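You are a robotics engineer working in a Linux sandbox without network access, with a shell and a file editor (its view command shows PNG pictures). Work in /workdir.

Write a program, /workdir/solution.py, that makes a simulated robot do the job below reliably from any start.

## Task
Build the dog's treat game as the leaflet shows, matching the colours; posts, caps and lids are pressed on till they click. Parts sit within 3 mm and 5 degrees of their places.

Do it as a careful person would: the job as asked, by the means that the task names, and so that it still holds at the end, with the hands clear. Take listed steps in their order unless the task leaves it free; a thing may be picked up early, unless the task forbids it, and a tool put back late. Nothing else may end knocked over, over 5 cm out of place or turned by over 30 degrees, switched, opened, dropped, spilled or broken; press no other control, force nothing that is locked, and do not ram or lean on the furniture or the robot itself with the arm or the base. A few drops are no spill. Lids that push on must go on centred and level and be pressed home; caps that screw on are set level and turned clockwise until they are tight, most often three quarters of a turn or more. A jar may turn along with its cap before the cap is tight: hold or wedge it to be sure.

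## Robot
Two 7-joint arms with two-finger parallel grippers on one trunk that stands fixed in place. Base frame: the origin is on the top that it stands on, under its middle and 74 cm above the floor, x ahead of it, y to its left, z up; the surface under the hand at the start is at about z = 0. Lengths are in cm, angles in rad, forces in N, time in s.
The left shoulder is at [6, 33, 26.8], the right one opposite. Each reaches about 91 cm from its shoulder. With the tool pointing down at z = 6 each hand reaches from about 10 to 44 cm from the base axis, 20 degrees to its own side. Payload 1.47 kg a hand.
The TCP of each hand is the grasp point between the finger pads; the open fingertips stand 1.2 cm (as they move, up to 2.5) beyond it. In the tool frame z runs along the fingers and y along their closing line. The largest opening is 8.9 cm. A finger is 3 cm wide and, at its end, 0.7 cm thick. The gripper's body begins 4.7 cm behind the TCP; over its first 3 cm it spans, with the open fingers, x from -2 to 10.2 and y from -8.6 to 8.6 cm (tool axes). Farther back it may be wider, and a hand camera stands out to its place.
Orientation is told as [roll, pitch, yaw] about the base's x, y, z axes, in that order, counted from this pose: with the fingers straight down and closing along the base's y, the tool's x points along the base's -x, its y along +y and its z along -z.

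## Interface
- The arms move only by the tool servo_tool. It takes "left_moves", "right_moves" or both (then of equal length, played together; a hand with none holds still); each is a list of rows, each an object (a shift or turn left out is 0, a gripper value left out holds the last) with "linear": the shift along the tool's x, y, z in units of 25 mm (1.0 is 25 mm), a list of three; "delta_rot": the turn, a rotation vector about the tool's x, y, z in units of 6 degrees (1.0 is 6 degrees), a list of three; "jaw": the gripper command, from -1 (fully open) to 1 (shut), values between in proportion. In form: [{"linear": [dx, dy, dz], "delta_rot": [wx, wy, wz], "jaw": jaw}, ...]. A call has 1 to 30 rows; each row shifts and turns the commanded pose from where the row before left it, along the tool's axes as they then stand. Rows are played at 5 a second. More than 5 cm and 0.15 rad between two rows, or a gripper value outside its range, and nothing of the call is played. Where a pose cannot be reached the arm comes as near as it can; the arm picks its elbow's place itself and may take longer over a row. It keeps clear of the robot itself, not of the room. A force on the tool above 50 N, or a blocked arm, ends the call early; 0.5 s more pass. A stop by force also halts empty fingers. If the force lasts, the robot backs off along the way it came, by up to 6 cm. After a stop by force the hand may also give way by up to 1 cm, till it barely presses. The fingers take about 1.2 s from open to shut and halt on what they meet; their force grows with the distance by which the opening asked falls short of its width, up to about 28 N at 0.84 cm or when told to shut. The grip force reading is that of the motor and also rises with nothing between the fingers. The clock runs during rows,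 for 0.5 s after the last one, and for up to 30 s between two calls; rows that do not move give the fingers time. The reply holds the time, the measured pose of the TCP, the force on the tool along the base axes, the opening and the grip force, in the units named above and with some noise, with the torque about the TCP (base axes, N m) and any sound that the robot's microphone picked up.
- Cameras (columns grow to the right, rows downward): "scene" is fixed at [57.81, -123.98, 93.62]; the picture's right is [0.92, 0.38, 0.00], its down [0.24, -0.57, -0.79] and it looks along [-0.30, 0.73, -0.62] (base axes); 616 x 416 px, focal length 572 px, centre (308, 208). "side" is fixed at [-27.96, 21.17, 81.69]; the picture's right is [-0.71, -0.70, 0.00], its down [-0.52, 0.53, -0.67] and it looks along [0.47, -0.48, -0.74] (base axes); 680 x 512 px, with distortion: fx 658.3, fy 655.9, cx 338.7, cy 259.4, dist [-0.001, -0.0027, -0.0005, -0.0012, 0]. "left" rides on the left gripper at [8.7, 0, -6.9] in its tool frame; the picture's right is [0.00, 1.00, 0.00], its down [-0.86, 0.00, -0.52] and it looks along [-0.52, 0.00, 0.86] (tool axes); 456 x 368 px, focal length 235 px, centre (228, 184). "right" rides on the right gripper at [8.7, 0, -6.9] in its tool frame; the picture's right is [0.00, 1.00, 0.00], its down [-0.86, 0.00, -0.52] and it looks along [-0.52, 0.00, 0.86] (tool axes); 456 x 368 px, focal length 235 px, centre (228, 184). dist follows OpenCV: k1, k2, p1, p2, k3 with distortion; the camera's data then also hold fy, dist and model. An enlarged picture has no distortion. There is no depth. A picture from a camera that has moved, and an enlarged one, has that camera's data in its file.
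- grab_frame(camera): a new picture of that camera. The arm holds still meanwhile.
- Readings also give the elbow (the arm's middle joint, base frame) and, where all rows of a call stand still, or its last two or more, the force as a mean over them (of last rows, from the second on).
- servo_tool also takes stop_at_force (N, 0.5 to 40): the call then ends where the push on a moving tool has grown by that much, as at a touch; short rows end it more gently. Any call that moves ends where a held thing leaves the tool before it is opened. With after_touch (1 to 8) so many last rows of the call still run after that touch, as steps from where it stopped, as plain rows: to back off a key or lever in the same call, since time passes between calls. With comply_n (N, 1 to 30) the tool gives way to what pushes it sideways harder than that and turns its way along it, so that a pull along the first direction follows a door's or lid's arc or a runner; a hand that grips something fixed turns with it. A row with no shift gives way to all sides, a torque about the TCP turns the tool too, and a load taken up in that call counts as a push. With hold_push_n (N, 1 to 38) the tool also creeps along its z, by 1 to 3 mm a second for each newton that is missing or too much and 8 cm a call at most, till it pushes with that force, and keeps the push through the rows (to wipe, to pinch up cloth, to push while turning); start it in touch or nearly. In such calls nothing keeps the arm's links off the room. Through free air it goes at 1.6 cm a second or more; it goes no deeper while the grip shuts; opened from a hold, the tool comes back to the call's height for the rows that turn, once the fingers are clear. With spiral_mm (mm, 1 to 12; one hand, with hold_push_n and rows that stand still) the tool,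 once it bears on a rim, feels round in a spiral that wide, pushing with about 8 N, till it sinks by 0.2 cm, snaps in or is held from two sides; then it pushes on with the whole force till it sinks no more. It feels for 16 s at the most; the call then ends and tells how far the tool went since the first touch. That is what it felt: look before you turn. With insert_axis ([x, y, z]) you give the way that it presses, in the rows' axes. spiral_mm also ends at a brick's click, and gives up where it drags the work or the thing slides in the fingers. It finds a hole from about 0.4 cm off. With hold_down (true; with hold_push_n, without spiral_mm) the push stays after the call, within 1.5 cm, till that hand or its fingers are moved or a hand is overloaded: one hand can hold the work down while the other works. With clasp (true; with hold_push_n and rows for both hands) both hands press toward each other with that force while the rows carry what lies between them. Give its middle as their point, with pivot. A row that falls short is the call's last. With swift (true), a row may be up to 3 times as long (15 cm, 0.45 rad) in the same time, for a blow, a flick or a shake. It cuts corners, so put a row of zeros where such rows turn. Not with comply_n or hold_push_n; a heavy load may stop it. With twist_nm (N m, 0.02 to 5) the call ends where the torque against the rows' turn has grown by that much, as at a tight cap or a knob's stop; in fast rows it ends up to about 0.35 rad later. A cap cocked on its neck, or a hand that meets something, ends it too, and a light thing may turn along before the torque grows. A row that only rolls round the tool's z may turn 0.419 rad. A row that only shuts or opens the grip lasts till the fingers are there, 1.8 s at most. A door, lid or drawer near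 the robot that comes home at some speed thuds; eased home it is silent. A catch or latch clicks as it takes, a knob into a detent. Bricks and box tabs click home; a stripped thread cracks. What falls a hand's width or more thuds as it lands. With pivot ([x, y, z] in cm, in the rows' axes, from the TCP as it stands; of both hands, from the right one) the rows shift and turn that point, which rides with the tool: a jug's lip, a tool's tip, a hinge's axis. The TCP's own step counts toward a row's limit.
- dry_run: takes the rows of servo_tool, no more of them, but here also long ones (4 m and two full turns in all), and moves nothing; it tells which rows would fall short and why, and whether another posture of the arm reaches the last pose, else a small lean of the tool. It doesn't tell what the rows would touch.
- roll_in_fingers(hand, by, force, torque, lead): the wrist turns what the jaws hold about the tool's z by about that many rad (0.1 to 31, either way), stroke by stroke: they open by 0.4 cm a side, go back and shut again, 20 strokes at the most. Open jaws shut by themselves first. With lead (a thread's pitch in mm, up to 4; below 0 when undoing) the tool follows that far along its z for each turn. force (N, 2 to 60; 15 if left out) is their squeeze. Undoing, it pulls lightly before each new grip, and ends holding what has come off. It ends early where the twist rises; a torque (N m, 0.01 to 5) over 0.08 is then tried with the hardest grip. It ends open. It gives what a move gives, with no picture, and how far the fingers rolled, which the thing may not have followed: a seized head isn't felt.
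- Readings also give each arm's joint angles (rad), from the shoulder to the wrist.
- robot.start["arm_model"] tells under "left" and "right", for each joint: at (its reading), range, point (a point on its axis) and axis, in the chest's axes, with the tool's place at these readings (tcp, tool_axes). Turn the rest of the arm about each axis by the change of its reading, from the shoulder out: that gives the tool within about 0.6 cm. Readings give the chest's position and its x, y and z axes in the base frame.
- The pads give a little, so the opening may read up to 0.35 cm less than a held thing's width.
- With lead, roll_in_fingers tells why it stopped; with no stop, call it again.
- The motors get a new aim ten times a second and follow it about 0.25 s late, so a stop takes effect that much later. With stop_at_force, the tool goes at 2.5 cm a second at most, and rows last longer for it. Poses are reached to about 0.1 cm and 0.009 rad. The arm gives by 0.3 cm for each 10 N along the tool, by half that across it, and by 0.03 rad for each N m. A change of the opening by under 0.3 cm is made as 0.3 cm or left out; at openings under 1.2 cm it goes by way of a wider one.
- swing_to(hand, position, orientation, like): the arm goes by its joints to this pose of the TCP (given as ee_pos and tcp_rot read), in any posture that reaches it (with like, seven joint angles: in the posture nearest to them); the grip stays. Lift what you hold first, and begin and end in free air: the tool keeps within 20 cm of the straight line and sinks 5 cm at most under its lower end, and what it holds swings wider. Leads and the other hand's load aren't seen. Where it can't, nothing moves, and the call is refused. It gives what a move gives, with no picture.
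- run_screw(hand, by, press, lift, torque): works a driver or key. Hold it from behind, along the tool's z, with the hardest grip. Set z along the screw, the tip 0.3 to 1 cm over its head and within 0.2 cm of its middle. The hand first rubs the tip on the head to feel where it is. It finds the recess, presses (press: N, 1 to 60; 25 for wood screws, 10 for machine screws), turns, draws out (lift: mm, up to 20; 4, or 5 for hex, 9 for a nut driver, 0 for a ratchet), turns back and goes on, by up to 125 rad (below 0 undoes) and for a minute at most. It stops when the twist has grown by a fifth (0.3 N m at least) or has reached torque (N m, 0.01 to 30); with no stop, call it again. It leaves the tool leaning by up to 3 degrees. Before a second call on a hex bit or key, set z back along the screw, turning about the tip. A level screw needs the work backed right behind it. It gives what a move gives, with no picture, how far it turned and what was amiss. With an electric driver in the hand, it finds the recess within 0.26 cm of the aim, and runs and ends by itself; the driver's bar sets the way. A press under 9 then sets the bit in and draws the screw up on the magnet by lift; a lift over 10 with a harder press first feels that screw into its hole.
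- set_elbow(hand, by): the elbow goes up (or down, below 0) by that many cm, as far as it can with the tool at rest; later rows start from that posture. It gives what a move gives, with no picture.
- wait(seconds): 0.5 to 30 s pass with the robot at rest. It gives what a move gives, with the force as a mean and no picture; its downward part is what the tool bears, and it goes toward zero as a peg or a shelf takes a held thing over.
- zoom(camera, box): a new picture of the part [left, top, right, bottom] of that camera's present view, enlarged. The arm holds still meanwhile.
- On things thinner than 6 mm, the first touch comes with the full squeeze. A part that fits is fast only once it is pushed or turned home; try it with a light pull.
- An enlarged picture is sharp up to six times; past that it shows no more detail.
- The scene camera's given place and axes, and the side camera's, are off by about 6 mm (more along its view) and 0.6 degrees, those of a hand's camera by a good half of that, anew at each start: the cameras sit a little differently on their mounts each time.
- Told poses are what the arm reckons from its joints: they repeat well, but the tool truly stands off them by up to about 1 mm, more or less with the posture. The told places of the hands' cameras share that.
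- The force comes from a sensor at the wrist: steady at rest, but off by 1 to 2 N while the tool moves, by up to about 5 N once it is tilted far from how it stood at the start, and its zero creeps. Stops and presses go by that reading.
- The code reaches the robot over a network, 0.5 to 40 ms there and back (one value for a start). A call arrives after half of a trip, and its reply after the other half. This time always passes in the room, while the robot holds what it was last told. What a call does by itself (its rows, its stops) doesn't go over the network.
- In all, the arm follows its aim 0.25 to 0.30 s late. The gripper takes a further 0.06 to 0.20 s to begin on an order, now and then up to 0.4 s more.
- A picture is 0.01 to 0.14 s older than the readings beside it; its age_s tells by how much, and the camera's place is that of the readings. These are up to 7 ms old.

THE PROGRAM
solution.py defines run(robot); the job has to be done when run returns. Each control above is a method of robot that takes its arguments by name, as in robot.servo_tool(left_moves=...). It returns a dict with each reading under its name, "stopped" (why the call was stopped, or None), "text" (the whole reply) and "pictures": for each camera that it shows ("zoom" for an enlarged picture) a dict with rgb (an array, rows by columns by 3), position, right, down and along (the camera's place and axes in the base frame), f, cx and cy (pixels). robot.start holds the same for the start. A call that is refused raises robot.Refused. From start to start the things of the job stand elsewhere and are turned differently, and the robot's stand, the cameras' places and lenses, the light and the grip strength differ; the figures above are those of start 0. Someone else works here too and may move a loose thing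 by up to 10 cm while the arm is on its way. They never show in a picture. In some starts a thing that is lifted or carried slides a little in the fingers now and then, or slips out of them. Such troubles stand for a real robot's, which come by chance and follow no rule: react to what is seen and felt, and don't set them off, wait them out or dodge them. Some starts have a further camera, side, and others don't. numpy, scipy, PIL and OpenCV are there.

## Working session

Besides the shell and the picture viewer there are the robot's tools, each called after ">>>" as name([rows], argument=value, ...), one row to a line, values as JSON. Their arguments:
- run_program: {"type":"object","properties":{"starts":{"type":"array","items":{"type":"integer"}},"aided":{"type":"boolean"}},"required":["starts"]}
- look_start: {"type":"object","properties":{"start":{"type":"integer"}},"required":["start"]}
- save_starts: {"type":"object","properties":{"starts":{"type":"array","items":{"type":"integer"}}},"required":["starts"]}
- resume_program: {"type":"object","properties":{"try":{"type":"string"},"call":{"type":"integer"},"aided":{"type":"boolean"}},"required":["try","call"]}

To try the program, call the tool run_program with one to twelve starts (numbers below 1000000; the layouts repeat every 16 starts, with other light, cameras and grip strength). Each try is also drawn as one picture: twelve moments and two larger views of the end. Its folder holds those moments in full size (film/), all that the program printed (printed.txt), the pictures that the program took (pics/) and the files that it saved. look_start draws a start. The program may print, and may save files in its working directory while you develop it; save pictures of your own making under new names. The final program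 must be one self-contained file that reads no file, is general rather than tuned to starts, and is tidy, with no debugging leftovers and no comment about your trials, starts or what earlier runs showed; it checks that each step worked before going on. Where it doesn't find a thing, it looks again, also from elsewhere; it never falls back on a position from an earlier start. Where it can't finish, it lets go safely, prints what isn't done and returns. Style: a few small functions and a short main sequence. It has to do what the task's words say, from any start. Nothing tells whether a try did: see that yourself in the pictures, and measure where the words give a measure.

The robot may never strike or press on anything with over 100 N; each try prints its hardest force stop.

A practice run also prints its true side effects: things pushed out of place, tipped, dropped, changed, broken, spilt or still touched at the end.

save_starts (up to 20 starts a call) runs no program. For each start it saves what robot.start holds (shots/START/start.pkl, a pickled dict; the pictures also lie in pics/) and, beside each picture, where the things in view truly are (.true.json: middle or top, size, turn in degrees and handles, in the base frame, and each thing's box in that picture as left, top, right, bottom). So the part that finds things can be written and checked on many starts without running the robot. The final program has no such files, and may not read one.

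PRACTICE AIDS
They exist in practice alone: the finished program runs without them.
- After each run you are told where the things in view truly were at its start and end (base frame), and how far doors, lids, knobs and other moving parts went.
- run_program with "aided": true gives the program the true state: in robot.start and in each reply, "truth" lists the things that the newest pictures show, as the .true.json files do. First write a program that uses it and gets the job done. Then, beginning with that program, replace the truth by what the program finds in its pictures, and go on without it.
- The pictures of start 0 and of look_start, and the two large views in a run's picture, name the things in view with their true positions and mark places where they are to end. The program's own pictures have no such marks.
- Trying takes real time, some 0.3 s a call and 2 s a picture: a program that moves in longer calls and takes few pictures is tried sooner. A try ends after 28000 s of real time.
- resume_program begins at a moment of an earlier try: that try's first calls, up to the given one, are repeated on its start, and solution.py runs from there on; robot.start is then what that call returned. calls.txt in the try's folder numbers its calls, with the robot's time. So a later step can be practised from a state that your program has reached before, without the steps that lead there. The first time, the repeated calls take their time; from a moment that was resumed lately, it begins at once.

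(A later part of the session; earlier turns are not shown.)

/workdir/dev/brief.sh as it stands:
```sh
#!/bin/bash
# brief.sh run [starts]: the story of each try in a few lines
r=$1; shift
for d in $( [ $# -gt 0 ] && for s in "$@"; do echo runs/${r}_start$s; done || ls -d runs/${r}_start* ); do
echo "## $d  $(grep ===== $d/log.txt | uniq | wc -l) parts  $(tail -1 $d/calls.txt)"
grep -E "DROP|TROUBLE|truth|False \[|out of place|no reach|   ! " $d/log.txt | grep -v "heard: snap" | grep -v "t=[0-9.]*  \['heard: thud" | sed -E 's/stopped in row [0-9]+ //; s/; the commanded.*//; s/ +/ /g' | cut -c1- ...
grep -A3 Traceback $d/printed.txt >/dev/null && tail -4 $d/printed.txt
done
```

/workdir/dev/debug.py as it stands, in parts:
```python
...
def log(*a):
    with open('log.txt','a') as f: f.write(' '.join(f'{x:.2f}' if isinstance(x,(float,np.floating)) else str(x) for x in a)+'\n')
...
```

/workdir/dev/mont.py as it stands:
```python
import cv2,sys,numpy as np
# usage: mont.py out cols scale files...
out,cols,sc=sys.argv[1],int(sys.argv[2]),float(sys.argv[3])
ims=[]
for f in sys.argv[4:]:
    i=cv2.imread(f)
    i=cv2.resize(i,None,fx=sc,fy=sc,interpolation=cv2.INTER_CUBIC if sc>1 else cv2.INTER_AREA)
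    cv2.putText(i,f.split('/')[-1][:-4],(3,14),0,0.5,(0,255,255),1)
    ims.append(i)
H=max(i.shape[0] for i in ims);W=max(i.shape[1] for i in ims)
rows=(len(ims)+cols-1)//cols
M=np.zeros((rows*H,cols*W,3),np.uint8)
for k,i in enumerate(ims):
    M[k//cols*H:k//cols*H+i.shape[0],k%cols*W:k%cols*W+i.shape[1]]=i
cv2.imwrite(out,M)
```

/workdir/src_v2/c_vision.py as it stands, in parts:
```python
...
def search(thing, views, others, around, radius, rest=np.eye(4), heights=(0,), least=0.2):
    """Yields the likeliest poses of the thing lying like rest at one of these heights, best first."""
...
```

```bash
cd /workdir; bash dev/brief.sh 018 13 3 10
```

```text
## runs/018_start13  4 parts  407 635.4 s servo_tool
DROP red post 17 [ 30.07 -12.56 28.6 ]
TROUBLE 1 t=115.8 red post test drop
 truth red post [ 0.05 -0.14 -0.08] 90 90
plan red post right 27.05 False [24.61 0.39 5.33 1.31 -0. -0. ] [42. -0.52 2.74 -0. -0. -0. ]
plan red post right 13.68 False [24.47 0.37 5.63 -1.81 0.29 -0.07] [55. 1.16 11.03 -0. -0. -1.28]
plan red post right 13.71 False [24.45 0.36 5.62 -1.8 0.29 -0.07] [55. 1.16 11.04 -0. -0. -1.27]
DROP tube 29 [ 30.03 -17.33 24.65]
TROUBLE 2 t=389.5 tube test drop
 truth treat tube [-0.03 -0.01 0.06] 18 17
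DROP tube 13 [ 30.17 -45.29 27.32]
TROUBLE 3 t=487.2 tube test drop
 truth treat tube [-0.02 -0.08 -0.03] 0 0
TROUBLE 4 t=541.0 tube it was not made out in the hand
TROUBLE 5 t=554.5 tube (right hand): the force on the tool changed by as much as was asked
TROUBLE 6 t=567.3 tube (right hand): the force on the tool changed by as much as was asked
TROUBLE 7 t=580.1 tube (right hand): the force on the tool changed by as much as was asked
TROUBLE 8 t=592.9 tube (right hand): the force on the tool changed by as much as was asked
TROUBLE 9 t=605.7 tube (right hand): the force on the tool changed by as much as was asked
TROUBLE 10 t=618.5 tube (right hand): the force on the tool changed by as much as was asked
TROUBLE 11 t=631.3 tube (right hand): the force on the tool changed by as much as was asked
## runs/018_start3  4 parts  513 803.2 s servo_tool
DROP blue post 4 [60.1 15.68 28.65]
TROUBLE 1 t=253.8 blue post test drop
 truth blue post [-0.08 -0.04 -0.05] 90 90
plan blue post left 29.37 False [72.26 -0.13 2.84 0.28 0.06 -0.14] [36. -0.46 2.81 0. -0. -0.15]
plan blue post left 29.30 False [72.28 -0.13 2.7 0.28 0.06 -0.14] [36. -0.46 2.8 0. -0. -0.15]
plan blue post left 12.12 False [36.87 -0.46 2.95 -0.01 0.01 0.3 ] [55. -1.3 11.07 -0. -0. -1.26]
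plan blue post left 12.08 False [36.94 -0.46 2.87 -0.01 0.01 0.3 ] [55. -1.3 11.08 -0. -0. -1.26]
DROP tube 9 [31.78 5.36 27.35]
TROUBLE 2 t=428.1 tube test drop
 truth treat tube [-0.08 -0.1 0.07] 90 94
plan tube left 98.01 False [41.02 -1.19 3.31 -1.22 0.28 0.1 ] [55. -1.3 9.9 -0. -0. -1.27]
plan tube left 100.19 False [40.99 -1.18 3.07 -1.21 0.28 0.1 ] [55. -1.3 9.89 -0. -0. -1.27]
plan tube left 104.20 False [41.17 -1.2 3. -1.2 0.28 0.11] [55. -1.3 9.89 -0. -0. -1.27]
TROUBLE 3 t=478.4 tube it is not where it was
 truth treat tube [-0.06 -0.04 0.01] 90 91
plan tube left 91.07 False [40.47 -1.15 3.14 -1.25 -0.57 -0.19] [42. -0.46 3.14 -0. -0. -0.6 ]
plan tube left 101.84 False [41.04 -1.19 3.24 -1.21 0.28 0.11] [55. -1.3 9.81 -0. -0. -1.28]
plan tube left 90.68 False [40.46 -1.15 3.07 -1.25 -0.57 -0.19] [42. -0.46 3.14 -0. -0. -0.6 ]
plan tube left 100.90 False [41.06 -1.19 3.27 -1.21 0.28 0.11] [55. -1.3 9.82 -0. -0. -1.27]
plan tube left 90.75 False [40.49 -1.15 3.1 -1.24 -0.57 -0.19] [42. -0.46 3.14 -0. -0. -0.6 ]
TROUBLE 4 t=544.8 tube it was not made out
 truth treat tube [-0.05 -0.05 0.02] 90 95
plan tube left 100.33 False [40.96 -1.18 3.32 -1.22 0.28 0.1 ] [55. -1.3 9.91 -0. -0. -1.27]
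TROUBLE 5 t=586.9 tube it is not where it was
 truth treat tube [-0.05 -0.05 -0.01] 90 95
plan tube left 100.35 False [40.95 -1.18 3.32 -1.22 0.28 0.1 ] [55. -1.3 9.91 -0. -0. -1.27]
TROUBLE 6 t=627.0 tube it is not where it was
 truth treat tube [-0.08 -0.04 -0. ] 90 92
plan tube left 90.33 False [40.44 -1.15 3.17 -1.25 -0.57 -0.19] [42. -0.46 3.17 -0. -0. -0.6 ]
plan tube left 101.83 False [41.01 -1.18 3.13 -1.21 0.28 0.11] [55. -1.3 9.78 -0. -0. -1.3 ]
plan tube left 90.60 False [40.43 -1.14 2.89 -1.25 -0.57 -0.19] [42. -0.46 3.15 -0. -0. -0.6 ]
plan tube left 102.22 False [41.02 -1.18 3.19 -1.21 0.28 0.11] [55. -1.3 9.8 -0. -0. -1.29]
plan tube left 90.72 False [40.46 -1.15 2.97 -1.25 -0.57 -0.19] [42. -0.46 3.14 -0. -0. -0.6 ]
TROUBLE 7 t=695.0 tube it was not made out
 truth treat tube [-0.04 -0.03 -0. ] 90 95
plan tube left 100.22 False [40.95 -1.18 3.32 -1.22 0.28 0.1 ] [55. -1.3 9.91 -0. -0. -1.27]
TROUBLE 8 t=737.7 tube it is not where it was
 truth treat tube [-0.05 -0.06 0.04] 90 92
plan tube left 99.73 False [41.02 -1.19 3.3 -1.21 0.28 0.11] [55. -1.3 9.87 -0. -0. -1.27]
plan tube left 99.74 False [40.99 -1.18 3.1 -1.21 0.28 0.11] [55. -1.3 9.87 -0. -0. -1.27]
TROUBLE 9 t=789.3 tube (left hand): the force on the tool changed by as much as was asked
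## runs/018_start10  4 parts  975 1516.9 s servo_tool
DROP yellow post 10 [21.31 -6.41 28.57]
TROUBLE 1 t=168.2 yellow post test drop
 truth yellow post [0.02 0.02 0.04] 90 90
plan yellow post left 17.55 False [55.18 -1.32 5.65 -0.21 0.06 0.29] [55. -0.88 11.05 -0. -0. -1.27]
plan yellow post right 30.31 False [19.08 0.76 5.32 0.85 0. 0. ] [42. 0.46 2.77 -0. -0. -0. ]
no reach left 17.99 [55.11 -1.32 5.63 -0.21 0.06 0.29] [55. -0.88 11.06 -0. -0. -1.27]
no reach left 18.06 [55.11 -1.32 5.63 -0.21 0.06 0.29] [55. -0.88 11.06 -0. -0. -1.27]
no reach right 19.01 [18.14 0.71 5.39 0.9 0.83 -0.65] [42. 0.46 11.81 0. -0. 0.52]
no reach right 19.06 [18.14 0.71 5.39 0.9 0.83 -0.65] [42. 0.46 11.81 0. -0. 0.52]
no reach right 20.61 [18.14 0.71 5.39 0.9 0.83 -0.65] [36. 0.18 11.81 0. -0. 0.52]
no reach left 24.81 [55.11 -1.32 5.63 -0.21 0.06 0.29] [55. -0.46 11.06 -0. -0. -1.27]
plan yellow post right 26.76 False [19.05 0.77 5.49 0.84 0. 0. ] [42. 0.46 2.76 -0. -0. -0. ]
no reach left 18.14 [55.11 -1.32 5.61 -0.21 0.06 0.29] [55. -0.88 11.05 -0. -0. -1.27]
no reach left 18.19 [55.11 -1.32 5.61 -0.21 0.06 0.29] [55. -0.88 11.05 -0. -0. -1.27]
no reach right 19.07 [18.15 0.71 5.37 0.9 0.83 -0.65] [42. 0.46 11.8 0. -0. 0.52]
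no reach right 19.11 [18.15 0.71 5.37 0.9 0.83 -0.65] [42. 0.46 11.81 0. -0. 0.52]
no reach right 20.68 [18.15 0.71 5.37 0.9 0.83 -0.65] [36. 0.18 11.8 0. -0. 0.52]
no reach left 24.96 [55.11 -1.32 5.61 -0.21 0.06 0.29] [55. -0.46 11.05 -0. -0. -1.27]
plan yellow post right 26.90 False [19.06 0.77 5.46 0.84 0. 0. ] [42. 0.46 2.75 -0. -0. -0. ]
no reach left 17.81 [55.1 -1.32 5.65 -0.21 0.06 0.29] [55. -0.88 11.05 -0. -0. -1.27]
no reach left 17.84 [55.1 -1.32 5.65 -0.21 0.06 0.29] [55. -0.88 11.05 -0. -0. -1.27]
no reach right 18.94 [18.15 0.71 5.41 0.9 0.83 -0.65] [42. 0.46 11.8 0. -0. 0.52]
no reach right 18.96 [18.15 0.71 5.41 0.9 0.83 -0.65] [42. 0.46 11.8 0. -0. 0.52]
no reach right 20.55 [18.15 0.71 5.41 0.9 0.83 -0.65] [36. 0.18 11.8 0. -0. 0.52]
no reach left 24.63 [55.1 -1.32 5.65 -0.21 0.06 0.29] [55. -0.46 11.05 -0. -0. -1.27]
plan yellow post right 26.83 False [19.05 0.77 5.48 0.84 0. 0. ] [42. 0.46 2.74 -0. -0. -0. ]
TROUBLE 2 t=278.2 yellow post it was not made out
 truth yellow post [0.02 0.02 0. ] 90 90
plan yellow post left 18.05 False [55.18 -1.32 5.6 -0.21 0.06 0.29] [55. -0.88 11.06 -0. -0. -1.27]
plan yellow post left 29.51 False [54.56 -1.31 5.34 -0.21 -0. 0. ] [42. -0.6 2.81 0. -0. 0. ]
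plan yellow post right 30.21 False [19.13 0.77 5.29 0.85 0. 0. ] [42. 0.46 2.84 -0. -0. -0. ]
no reach left 18.12 [55.14 -1.32 5.57 -0.21 0.06 0.29] [55. -0.88 11.07 -0. -0. -1.26]
no reach left 18.30 [55.14 -1.32 5.57 -0.21 0.06 0.29] [55. -0.88 11.07 -0. -0. -1.27]
no reach right 19.06 [18.13 0.71 5.32 0.9 0.83 -0.65] [42. 0.46 11.81 0. -0. 0.51]
no reach right 19.19 [18.13 0.71 5.32 0.9 0.83 -0.65] [42. 0.46 11.81 0. -0. 0.52]
no reach right 20.56 [18.13 0.71 5.32 0.9 0.83 -0.65] [36. 0.18 11.81 0. -0. 0.51]
no reach left 24.97 [55.14 -1.32 5.57 -0.21 0.06 0.29] [55. -0.46 11.07 -0. -0. -1.26]
plan yellow post right 26.55 False [19.02 0.77 5.48 0.85 0. 0. ] [42. 0.46 2.82 -0. -0. -0. ]
no reach left 17.94 [55.08 -1.32 5.6 -0.21 0.06 0.29] [55. -0.88 11.07 -0. -0. -1.26]
no reach left 18.12 [55.08 -1.32 5.6 -0.21 0.06 0.29] [55. -0.88 11.07 -0. -0. -1.27]
no reach right 18.96 [18.16 0.71 5.36 0.9 0.82 -0.65] [42. 0.46 11.81 -0. -0. 0.51]
no reach right 19.09 [18.16 0.71 5.36 0.9 0.82 -0.65] [42. 0.46 11.81 0. -0. 0.52]
no reach right 20.47 [18.16 0.71 5.36 0.9 0.82 -0.65] [36. 0.18 11.81 0. -0. 0.51]
no reach left 24.80 [55.08 -1.32 5.6 -0.21 0.06 0.29] [55. -0.46 11.07 -0. -0. -1.26]
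plan yellow post right 26.45 False [19.06 0.77 5.51 0.84 0. 0. ] [42. 0.46 2.82 -0. -0. -0. ]
TROUBLE 3 t=384.5 yellow post it was not made out
 truth yellow post [-0. 0.02 -0. ] 90 90
plan yellow post left 18.08 False [55.17 -1.32 5.58 -0.21 0.05 0.3 ] [55. -0.88 11.06 -0. -0. -1.26]
plan yellow post right 30.07 False [19.14 0.77 5.32 0.85 0. 0.01] [42. 0.46 2.82 -0. -0. -0. ]
no reach left 18.19 [55.12 -1.32 5.56 -0.21 0.06 0.29] [55. -0.88 11.06 -0. -0. -1.26]
no reach left 18.33 [55.12 -1.32 5.56 -0.21 0.06 0.29] [55. -0.88 11.06 -0. -0. -1.27]
no reach right 19.12 [18.13 0.71 5.32 0.9 0.83 -0.65] [42. 0.46 11.81 -0. -0. 0.51]
no reach right 19.22 [18.13 0.71 5.32 0.9 0.83 -0.65] [42. 0.46 11.81 0. -0. 0.52]
no reach right 20.64 [18.13 0.71 5.32 0.9 0.83 -0.65] [36. 0.18 11.81 0. -0. 0.51]
no reach left 25.08 [55.12 -1.32 5.56 -0.21 0.06 0.29] [55. -0.46 11.06 -0. -0. -1.26]
plan yellow post right 26.68 False [19.04 0.77 5.46 0.84 0. 0.01] [42. 0.46 2.8 -0. -0. -0. ]
no reach left 17.92 [55.09 -1.32 5.61 -0.21 0.06 0.29] [55. -0.88 11.06 -0. -0. -1.26]
no reach left 18.06 [55.09 -1.32 5.61 -0.21 0.06 0.29] [55. -0.88 11.07 -0. -0. -1.27]
no reach right 18.89 [18.16 0.71 5.38 0.9 0.83 -0.65] [42. 0.46 11.81 0. -0. 0.51]
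no reach right 19.00 [18.16 0.71 5.38 0.9 0.83 -0.65] [42. 0.46 11.81 0. -0. 0.52]
no reach right 20.41 [18.16 0.71 5.38 0.9 0.83 -0.65] [36. 0.18 11.81 0. -0. 0.51]
no reach left 24.81 [55.09 -1.32 5.61 -0.21 0.06 0.29] [55. -0.46 11.06 -0. -0. -1.26]
plan yellow post right 26.46 False [19.06 0.77 5.51 0.84 0. 0. ] [42. 0.46 2.81 -0. -0. -0. ]
no reach left 18.01 [55.12 -1.32 5.59 -0.21 0.06 0.29] [55. -0.88 11.06 -0. -0. -1.27]
no reach left 18.11 [55.12 -1.32 5.59 -0.21 0.06 0.29] [55. -0.88 11.06 -0. -0. -1.27]
no reach right 18.97 [18.14 0.71 5.36 0.9 0.83 -0.65] [42. 0.46 11.81 0. -0. 0.52]
no reach right 19.04 [18.14 0.71 5.36 0.9 0.83 -0.65] [42. 0.46 11.81 0. -0. 0.52]
no reach right 20.49 [18.14 0.71 5.36 0.9 0.83 -0.65] [36. 0.18 11.81 0. -0. 0.52]
no reach left 24.90 [55.12 -1.32 5.59 -0.21 0.06 0.29] [55. -0.46 11.06 -0. -0. -1.27]
plan yellow post right 26.66 False [19.04 0.77 5.47 0.84 0. 0. ] [42. 0.46 2.78 -0. -0. 0. ]
TROUBLE 4 t=497.0 yellow post it was not made out
 truth yellow post [0.02 0.02 0.01] 90 90
plan yellow post left 17.96 False [55.18 -1.32 5.61 -0.21 0.06 0.29] [55. -0.88 11.06 -0. -0. -1.27]
plan yellow post left 29.51 False [54.46 -1.31 5.36 -0.21 -0. 0. ] [42. -0.6 2.81 -0. -0. -0. ]
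plan yellow post right 30.23 False [19.12 0.76 5.29 0.85 0. 0. ] [42. 0.46 2.84 -0. -0. -0. ]
no reach left 18.09 [55.12 -1.32 5.57 -0.21 0.06 0.29] [55. -0.88 11.07 -0. -0. -1.26]
no reach left 18.26 [55.12 -1.32 5.57 -0.21 0.06 0.29] [55. -0.88 11.07 -0. -0. -1.27]
no reach right 19.13 [18.11 0.71 5.33 0.9 0.83 -0.65] [42. 0.46 11.81 0. -0. 0.51]
no reach right 19.26 [18.11 0.71 5.33 0.9 0.83 -0.65] [42. 0.46 11.81 0. -0. 0.52]
no reach right 20.65 [18.11 0.71 5.33 0.9 0.83 -0.65] [36. 0.18 11.81 0. -0. 0.51]
no reach left 25.01 [55.12 -1.32 5.57 -0.21 0.06 0.29] [55. -0.46 11.07 -0. -0. -1.26]
plan yellow post right 26.64 False [19.01 0.77 5.48 0.84 0. 0. ] [42. 0.46 2.82 -0. -0. 0. ]
no reach left 18.00 [55.13 -1.32 5.59 -0.21 0.06 0.29] [55. -0.88 11.06 -0. -0. -1.26]
no reach left 18.12 [55.13 -1.32 5.59 -0.21 0.06 0.29] [55. -0.88 11.06 -0. -0. -1.27]
no reach right 19.03 [18.14 0.71 5.34 0.9 0.83 -0.65] [42. 0.46 11.81 0. -0. 0.51]
no reach right 19.12 [18.14 0.71 5.34 0.9 0.83 -0.65] [42. 0.46 11.81 0. -0. 0.52]
no reach right 20.55 [18.14 0.71 5.34 0.9 0.83 -0.65] [36. 0.18 11.81 0. -0. 0.51]
no reach left 24.92 [55.13 -1.32 5.59 -0.21 0.06 0.29] [55. -0.46 11.06 -0. -0. -1.26]
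plan yellow post right 26.64 False [19.04 0.77 5.47 0.84 0. 0. ] [42. 0.46 2.8 -0. -0. -0. ]
TROUBLE 5 t=601.4 yellow post it was not made out
 truth yellow post [ 0.01 0.01 -0.03] 90 90
plan yellow post left 18.23 False [55.18 -1.32 5.54 -0.21 0.05 0.3 ] [55. -0.88 11.06 -0. -0. -1.26]
plan yellow post left 29.59 False [54.44 -1.31 5.35 -0.21 -0.01 0. ] [42. -0.6 2.86 0. -0. 0. ]
plan yellow post right 30.03 False [19.12 0.77 5.32 0.85 0. 0. ] [42. 0.46 2.89 -0. -0. 0. ]
no reach left 18.33 [55.12 -1.32 5.51 -0.21 0.06 0.29] [55. -0.88 11.07 -0. -0. -1.26]
no reach left 18.58 [55.12 -1.32 5.51 -0.21 0.06 0.29] [55. -0.88 11.08 -0. -0. -1.27]
no reach left 25.28 [55.12 -1.32 5.51 -0.21 0.06 0.29] [55. -0.46 11.07 -0. -0. -1.26]
plan yellow post right 26.56 False [19.04 0.77 5.47 0.85 0. 0. ] [42. 0.46 2.86 -0. -0. -0. ]
no reach left 18.05 [55.13 -1.32 5.57 -0.21 0.06 0.29] [55. -0.88 11.07 -0. -0. -1.26]
no reach left 18.24 [55.13 -1.32 5.57 -0.21 0.06 0.29] [55. -0.88 11.07 -0. -0. -1.27]
no reach right 19.06 [18.15 0.71 5.33 0.9 0.83 -0.65] [42. 0.46 11.81 0. -0. 0.51]
no reach right 19.20 [18.15 0.71 5.33 0.9 0.83 -0.65] [42. 0.46 11.81 0. -0. 0.52]
no reach right 20.59 [18.15 0.71 5.33 0.9 0.83 -0.65] [36. 0.18 11.81 0. -0. 0.51]
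no reach left 25.00 [55.13 -1.32 5.57 -0.21 0.06 0.29] [55. -0.46 11.07 -0. -0. -1.26]
plan yellow post right 26.46 False [19.05 0.77 5.5 0.85 0. 0. ] [42. 0.46 2.83 -0. -0. -0. ]
TROUBLE 6 t=703.4 yellow post it was not made out
 truth yellow post [0.01 0.01 0.04] 90 90
plan yellow post left 17.57 False [55.18 -1.32 5.66 -0.21 0.06 0.29] [55. -0.88 11.05 -0. -0. -1.27]
plan yellow post left 15.49 False [55.24 -1.32 5.47 -0.21 0.06 0.29] [55. -0.88 11.06 -0. -0. -1.27]
DROP blue post 1 [12.54 -2.96 23.07]
TROUBLE 7 t=891.0 blue post test drop
 truth blue post [-0.07 -0.02 0.09] 90 91
no reach left 15.61 [50.39 -1.53 2.88 -0.35 0.08 0.29] [55. -0.88 11.02 -0. -0. -1.28]
no reach left 15.82 [50.39 -1.53 2.88 -0.35 0.08 0.29] [55. -0.88 11.06 -0. -0. -1.27]
no reach left 18.32 [50.74 -1.53 2.97 -0.35 0.15 0.5 ] [55. -0.88 11.39 -0. -0. -1.06]
no reach left 18.52 [50.74 -1.53 2.97 -0.35 0.15 0.5 ] [55. -0.88 11.43 -0. -0. -1.05]
no reach left 22.48 [50.39 -1.53 2.88 -0.35 0.08 0.29] [55. -0.46 11.02 -0. -0. -1.28]
no reach left 23.01 [50.74 -1.53 2.97 -0.35 0.15 0.5 ] [49. -0.46 11.43 -0. -0. -1.05]
no reach left 27.94 [49.78 -1.53 2.79 -0.35 -0.03 0.01] [42. -0.6 2.75 -0. -0. -0. ]
no reach left 28.47 [49.78 -1.53 2.79 -0.35 -0.03 0.01] [42. -0.88 2.75 -0. -0. -0. ]
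no reach left 29.17 [49.78 -1.53 2.79 -0.35 -0.03 0.01] [36. -0.6 2.75 -0. -0. -0. ]
no reach left 29.83 [49.56 -1.52 2.78 -0.35 -0.08 -0.13] [42. -0.6 2.79 0. -0. -0.15]
no reach left 30.01 [50.09 -1.53 2.77 -0.35 0.02 0.15] [42. -0.6 2.79 0. -0. 0.15]
no reach left 30.36 [49.56 -1.52 2.78 -0.35 -0.08 -0.13] [42. -0.88 2.79 -0. -0. -0.15]
plan blue post right 30.46 False [16.92 1.43 2.99 -0.16 0.08 0.29] [42. 0.46 2.95 0. -0. 0.3 ]
plan blue post right 27.62 False [16.96 1.43 2.9 -0.15 0.07 0.29] [42. 0.46 2.95 0. -0. 0.3 ]
plan blue post right 10.81 False [40.42 0.46 3.03 -0.01 0.01 -0.6 ] [42. 0.46 11.5 0. -0. 0.98]
plan blue post right 10.79 False [40.44 0.46 2.96 -0.01 0.01 -0.6 ] [42. 0.46 11.5 0. -0. 0.98]
TROUBLE 8 t=1085.3 tube it was not made out in the hand
 truth treat tube [-0.07 0.02 -0. ] 0 0
DROP tube 20 [ 27.84 -34.13 27.48]
TROUBLE 9 t=1212.3 tube test drop
 truth treat tube [-0.03 -0.1 -0.1 ] 90 95
plan tube right 11.40 False [27.67 -0.63 3.32 -1.37 0.29 0.06] [55. -0.38 9.91 -0. -0. -1.27]
TROUBLE 10 t=1247.9 tube it is not where it was
 truth treat tube [-0.03 -0.13 -0.08] 90 95
plan tube right 11.30 False [27.69 -0.63 3.32 -1.37 0.29 0.06] [55. -0.38 9.91 -0. -0. -1.27]
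TROUBLE 11 t=1290.7 tube it is not where it was
 truth treat tube [-0.04 -0.13 -0.1 ] 90 95
plan tube right 11.29 False [27.69 -0.63 3.32 -1.37 0.29 0.06] [55. -0.38 9.91 -0. -0. -1.27]
TROUBLE 12 t=1333.5 tube it is not where it was
 truth treat tube [-0.05 -0.12 -0.11] 90 95
plan tube right 11.30 False [27.67 -0.63 3.32 -1.37 0.29 0.06] [55. -0.38 9.91 -0. -0. -1.27]
TROUBLE 13 t=1377.1 tube it is not where it was
 truth treat tube [-0.07 -0.13 -0.08] 90 95
plan tube right 11.30 False [27.66 -0.63 3.32 -1.37 0.29 0.06] [55. -0.38 9.91 -0. -0. -1.27]
TROUBLE 14 t=1420.2 tube it is not where it was
 truth treat tube [-0.06 -0.11 -0.09] 90 95
plan tube right 11.30 False [27.66 -0.63 3.32 -1.37 0.29 0.06] [55. -0.38 9.91 -0. -0. -1.27]
TROUBLE 15 t=1463.3 tube it is not where it was
 truth treat tube [-0.05 -0.13 -0.1 ] 90 95
plan tube right 11.29 False [27.68 -0.63 3.32 -1.37 0.29 0.06] [55. -0.38 9.91 -0. -0. -1.27]
TROUBLE 16 t=1506.5 tube it is not where it was
```

```bash
cd /workdir; sed -i 's/|no reach|/|/' dev/brief.sh; grep -n -B22 -A6 "TROUBLE 4" runs/018_start13/log.txt | cut -c1-200; grep -n -B8 -A3 "TROUBLE 8" runs/018_start10/log.txt | cut -c1-200; grep -A8 "t=541.0" runs/018_start13/moves.txt | cut -c1-170
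```

```text
212-   search tube 0.60
213-   search tube 0.38
214-   search tube 0.79
215-   search tube 0.39
216-orient tube [0. 0. 0. 0.]
217-fit#39 t=514.6 tube 0.81 [ 29.78 -46.28   4.97] 165.94 [ 29.78 -46.29  -0.03][  0.06   0.21 165.94]
218-    truth treat tube [-0.02 -0.08 -0.03] 0 0
219-error tube [-19.3   -0.7   -4.08] [ 0.04 -0.01 77.69]
220-===== tube
221-plan tube right 0.37 True [27.24 -0.51 10.14  0.26 -0.   -0.  ] [24.43  0.25 14.18  1.29 -0.    0.  ]
222-   search tube 0.59
223-find tube 0.83 [ 29.78 -46.22   5.  ]
224-   search green cup 0.62
225-find green cup 1.00 [ 36.17 -43.37   2.21]
226-   search green cup 0.62
227-find green cup 1.00 [ 31.03 -56.65   2.28]
228-orient tube [0. 0. 0. 0.]
229-fit#40 t=522.9 tube 0.73 [ 29.81 -46.22   5.03] 165.81
230-plan tube right 0.36 True [27.23 -0.51 10.17  0.26 -0.   -0.  ] [24.43  0.25 14.18  1.29 -0.    0.  ]
231-last look 0.87 0.05
232-carry 27.36
233-fit#41 t=541.0 tube 0.24 [ 29.78 -26.84  18.63] -90.00 [ 0.38 -0.02 10.72][   4.86    1.77 -178.12] [ 0.03  0.03 10.12][  0.1    0.34 179.94]
234:TROUBLE 4 t=541.0 tube it was not made out in the hand
235-carry 27.36
236-TROUBLE 5 t=554.5 tube stopped in row 4 (right hand): the force on the tool changed by as much as was asked; the commanded pose now lies on the row's line, as far along as the tool got
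237-carry 27.36
238-TROUBLE 6 t=567.3 tube stopped in row 4 (right hand): the force on the tool changed by as much as was asked; the commanded pose now lies on the row's line, as far along as the tool got
239-carry 27.36
240-TROUBLE 7 t=580.1 tube stopped in row 4 (right hand): the force on the tool changed by as much as was asked; the commanded pose now lies on the row's line, as far along as the tool got
514-   search green cup 0.62
515-find green cup 0.96 [ 29.16 -43.46   2.28]
516-orient tube [0. 0. 0. 0.]
517-fit#61 t=1062.3 tube 0.68 [ 21.71 -64.3    5.02] 61.77
518-plan tube right 0.44 True [35.03 -1.11 10.15 -0.96 -0.    0.  ] [25.87  0.64 14.23  1.1  -0.   -0.  ]
519-last look 0.79 0.04
520-carry 27.35
521-fit#62 t=1085.3 tube 0.26 [ 26.67 -17.52  19.15] -80.52 [ 0.4   0.07 10.35][ -4.86   0.43 179.49] [-0.11 -0.03 10.09][ -0.04  -0.29 179.89]
522:TROUBLE 8 t=1085.3 tube it was not made out in the hand
523-carry 27.35
524-set down [ 0.01 -0.    1.58] [-0.95 -0.22 -0.15  2.62 -0.05  0.74  0.99]
525-fit#63 t=1116.0 board 0.92 [ 23.6  -23.01   1.45] -80.09
t=541.0 right p=[29.67, -26.94, 24.36] F=[-0.1, 0.6, -0.2] gap=4.4 q=[0.421, -0.848, -0.131, 2.667, -0.103, 1.318, -1.18] el=[-10.6, -41.2, 50.1]  []
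t=543.3 right p=[29.67, -26.93, 24.37] F=[-0.2, 0.5, -0.3] gap=4.4 q=[0.421, -0.848, -0.131, 2.667, -0.103, 1.318, -1.18] el=[-10.6, -41.2, 50.1]  []
t=544.9 right p=[29.61, -26.96, 30.98] F=[-0.1, 0.4, -0.3] gap=4.4 q=[0.429, -0.834, -0.115, 2.471, -0.087, 1.499, -1.182] el=[-10.3, -41.09, 50.39]  []
t=545.7 right p=[29.63, -26.96, 30.98] F=[-0.3, 0.3, -0.4] gap=4.4 q=[0.429, -0.833, -0.115, 2.471, -0.087, 1.497, -1.182] el=[-10.3, -41.09, 50.39]  []
t=550.3 right p=[29.84, -46.15, 18.08] F=[-0.2, 0.4, -0.8] gap=4.35 q=[-0.262, -0.684, -0.232, 2.756, -0.166, 1.059, -0.115] el=[-8.4, -30.4, 52.69]  []
t=551.1 right p=[29.87, -46.16, 18.07] F=[0.0, 0.3, -0.6] gap=4.35 q=[-0.26, -0.682, -0.232, 2.756, -0.166, 1.058, -0.117] el=[-8.3, -30.39, 52.8]  []
t=554.5 right p=[29.69, -46.26, 12.0] F=[0.0, 0.3, 0.3] gap=4.35 q=[-0.269, -0.562, -0.267, 2.871, -0.19, 0.822, -0.122] el=[-5.3, -31.31, 54.29] stopped in row 4 (right 
t=556.5 right p=[29.7, -46.26, 12.0] F=[-0.2, 0.5, 0.2] gap=4.35 q=[-0.269, -0.562, -0.267, 2.871, -0.19, 0.822, -0.122] el=[-5.3, -31.31, 54.29]  []
t=559.2 right p=[29.8, -46.33, 30.96] F=[0.1, 0.6, -0.6] gap=4.35 q=[-0.248, -0.735, -0.183, 2.416, -0.122, 1.45, -0.126] el=[-9.6, -30.0, 52.0]  []
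```

```bash
cd /workdir; python3 dev/mont.py dev/m0.png 3 1 runs/018_start13/fit041.jpg runs/018_start10/fit062.jpg $(grep -B1 -A0 "board" runs/018_start13/log.txt | grep "^fit#.*tube" | head -1 | sed -E 's/fit#([0-9]+).*/runs\/018_start13\/fit0\1.jpg/') runs/018_start13/fit040.jpg runs/018_start10/fit061.jpg; grep -h -A1 "^carry" runs/01[4-8]*/log.txt | grep "tube" | awk '{print $4}' | sort | tr '\n' ' '
```

```text
0.24 0.26 0.74 0.74 0.74 0.74 0.75 0.75 0.77 0.77 0.77 0.79 0.79 0.79 0.80 0.81 tube tube tube tube tube tube tube 
```

View /workdir/dev/m0.png

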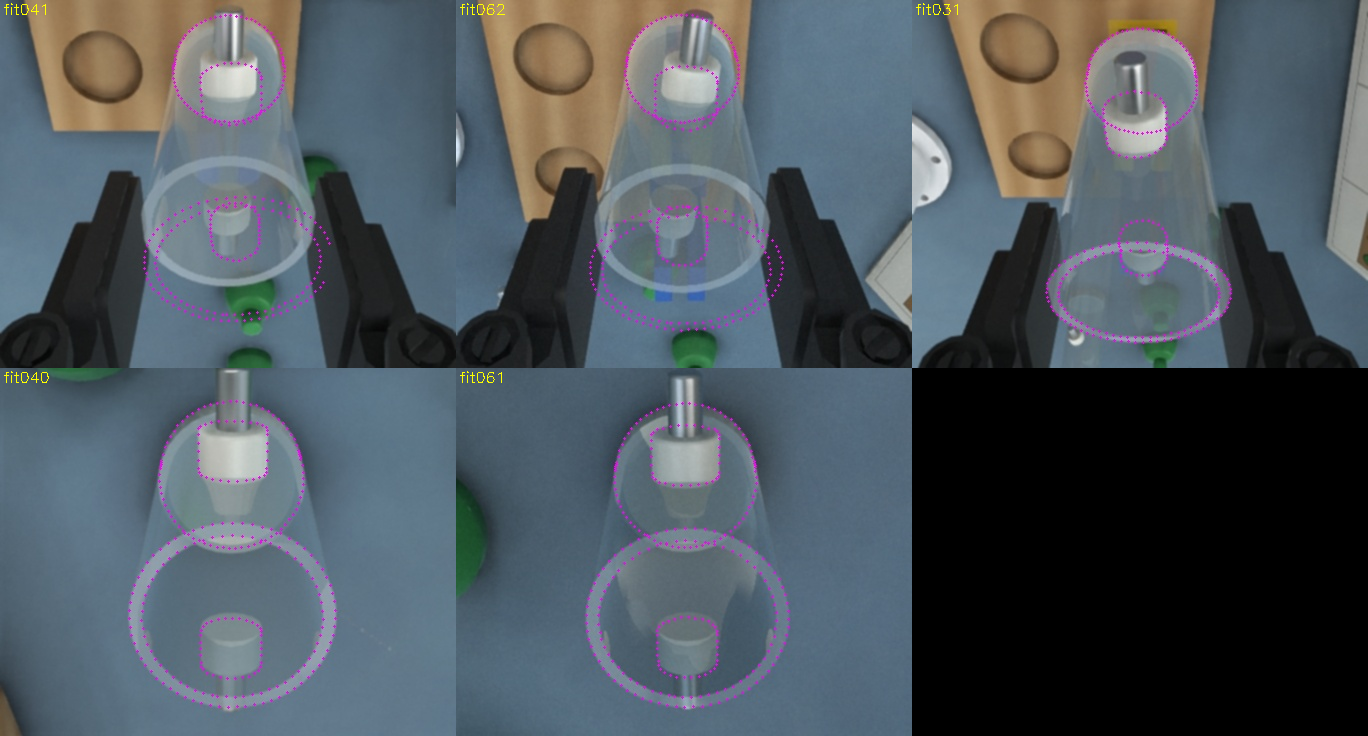

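```bash
cd /workdir; cat > dev/s1.py <<'E'
import re,glob,numpy as np
np.set_printoptions(precision=2,suppress=True)
n=0
for f in sorted(glob.glob('runs/01[2-9]*/log.txt')+glob.glob('runs/02*/log.txt')):
    for l in open(f):
        if l.startswith('fit#') and l.count('[')==5:
            v=[np.array(x.split(),float) for x in re.findall(r'\[([^\]]*)\]',l)]
            n+=1
            d=v[1]-v[3]; sh=float(re.search(r'(\d\.\d\d) \[',l).group(1))
            if np.linalg.norm(d)>0.35 or sh<0.55: print(f[5:-8],l.split('[')[0],d,v[2]-v[4])
print(n)
E
python3 dev/s1.py; grep -c "slipped" runs/01[2-8]*/printed.txt | grep -v ":0"
```

```text
014_start6 fit#11 t=167.9 yellow post 0.95  [-0.11  0.04  0.35] [ 0.16 -0.03  0.55]
014_start7 fit#28 t=321.4 tube 0.77  [-0.01  0.06  0.75] [ 0.55  0.59 -0.05]
017_start0 fit#4 t=113.4 red post 0.95  [-0.08  0.    0.41] [0.03 0.36 0.13]
018_start10 fit#62 t=1085.3 tube 0.26  [0.51 0.1  0.26] [-4.82  0.72 -0.4 ]
018_start12 fit#134 t=2558.2 orange lid 0.73  [ 0.07 -0.02 -0.36] [ 0.4   2.47 -0.2 ]
018_start13 fit#41 t=541.0 tube 0.24  [ 0.35 -0.05  0.6 ] [   4.76    1.43 -358.06]
018_start14 fit#87 t=1490.2 blue cap 0.85  [ 0.01 -0.05  0.44] [-0.09 -2.17 -0.44]
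018_start7 fit#103 t=1394.1 green cup 0.85  [0.13 0.06 0.5 ] [-0.93 -3.04 -0.58]
189
runs/017_start0/printed.txt:2
runs/017_start7/printed.txt:1
runs/018_start14/printed.txt:1
runs/018_start7/printed.txt:3
```

```bash
cd /workdir; grep -n -A22 "TROUBLE 9" runs/018_start10/log.txt | cut -c1-170; ls runs/018_start10/pics | tail -12; grep -n -A40 "TROUBLE 2" runs/018_start3/log.txt | grep -v search | cut -c1-170;  ls runs/018_start3/pics | tail -8
```

```text
567:TROUBLE 9 t=1212.3 tube test drop
568-fit#71 t=1221.0 board 0.92 [ 23.59 -23.03   1.44] -80.08
569-   search tube 0.42
570-   search tube 0.55
571-   search tube 0.43
572-   search tube 0.60
573-orient tube [0. 0. 0. 0.]
574-fit#72 t=1236.5 tube 0.68 [ 30.37 -44.9    2.1 ] -24.79 [ 32.42 -40.37   2.58][-84.2  -13.87  24.15]
575-    truth treat tube [-0.03 -0.1  -0.1 ] 90 95
576-error tube [17.93 -1.09 -6.49] [89.93 42.32 45.8 ]
577-===== tube
578-plan tube right 11.40 False [27.67 -0.63  3.32 -1.37  0.29  0.06] [55.   -0.38  9.91 -0.   -0.   -1.27]
579-   search tube 0.39
580-find tube 0.38 [ 30.39 -44.78   2.63]
581-TROUBLE 10 t=1247.9 tube it is not where it was
582-fit#73 t=1263.8 board 0.93 [ 23.58 -23.03   1.43] -80.09
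583-   search tube 0.43
584-   search tube 0.57
585-   search tube 0.49
586-   search tube 0.59
587-orient tube [0. 0. 0. 0.]
588-fit#74 t=1279.1 tube 0.69 [ 30.37 -44.93   2.12] -24.77 [ 32.41 -40.39   2.58][-84.43 -13.59  24.41]
589-    truth treat tube [-0.03 -0.13 -0.08] 90 95
978_zoom.json
978_zoom.png
983_right.json
983_right.png
991_right.json
991_right.png
994_right.json
994_right.png
997_right.json
997_right.png
998_zoom.json
998_zoom.png
165:TROUBLE 2 t=428.1 tube test drop
166-fit#28 t=436.9 board 0.87 [45.22 -0.69  1.47] -178.02
171-orient tube [0. 0. 0. 0.]
172-fit#29 t=451.2 tube 0.80 [24.92 -1.8   2.27] -47.34 [28.6   1.56  2.6 ][-79.39 -38.    35.23]
173-    truth treat tube [-0.08 -0.1   0.07] 90 94
174-error tube [-25.13   3.59  -6.58] [ 88.91 -37.76 -40.36]
175-===== tube
176-plan tube left 98.01 False [41.02 -1.19  3.31 -1.22  0.28  0.1 ] [55.   -1.3   9.9  -0.   -0.   -1.27]
178-find tube 0.49 [24.98 -1.72  2.42]
180-find green cup 0.98 [ 22.82 -10.52   2.17]
182-find green cup 0.89 [19.79 -0.41  2.22]
183-orient tube [0. 0. 0. 0.]
184-fit#30 t=462.2 tube 0.38 [25.01 -1.72  2.26] -47.18
185-plan tube left 100.19 False [40.99 -1.18  3.07 -1.21  0.28  0.1 ] [55.   -1.3   9.89 -0.   -0.   -1.27]
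187-find tube 0.54 [24.45 -2.21  2.25]
189-find green cup 0.96 [ 22.86 -10.5    2.11]
191-find green cup 0.88 [19.81 -0.37  2.17]
192-orient tube [0. 0. 0. 0.]
193-fit#31 t=471.1 tube 0.53 [24.58 -2.08  2.18] -47.17
194-plan tube left 104.20 False [41.17 -1.2   3.   -1.2   0.28  0.11] [55.   -1.3   9.89 -0.   -0.   -1.27]
195-last look 0.41 0.75
196-TROUBLE 3 t=478.4 tube it is not where it was
197-fit#32 t=492.9 board 0.89 [45.25 -0.67  1.46] -178.00
202-orient tube [0. 0. 0. 0.]
203-fit#33 t=507.3 tube 0.73 [24.94 -1.74  2.21] -46.95 [28.6   1.66  2.26][-74.45 -50.63  20.41]
204-    truth treat tube [-0.06 -0.04  0.01] 90 91
205-error tube [-25.14   3.64  -6.84] [ 92.63 -23.07 -54.39]
540_zoom.json
540_zoom.png
546_left.json
546_left.png
547_zoom.json
547_zoom.png
553_left.json
553_left.png
```

```bash
cd /workdir; python3 dev/mont.py dev/m0.png 3 1 runs/018_start10/fit072.jpg runs/018_start10/pics/983_right.png runs/018_start3/fit029.jpg runs/018_start3/fit030.jpg runs/018_start3/fit031.jpg runs/018_start3/pics/553_left.png
```

```text
(no output)
```

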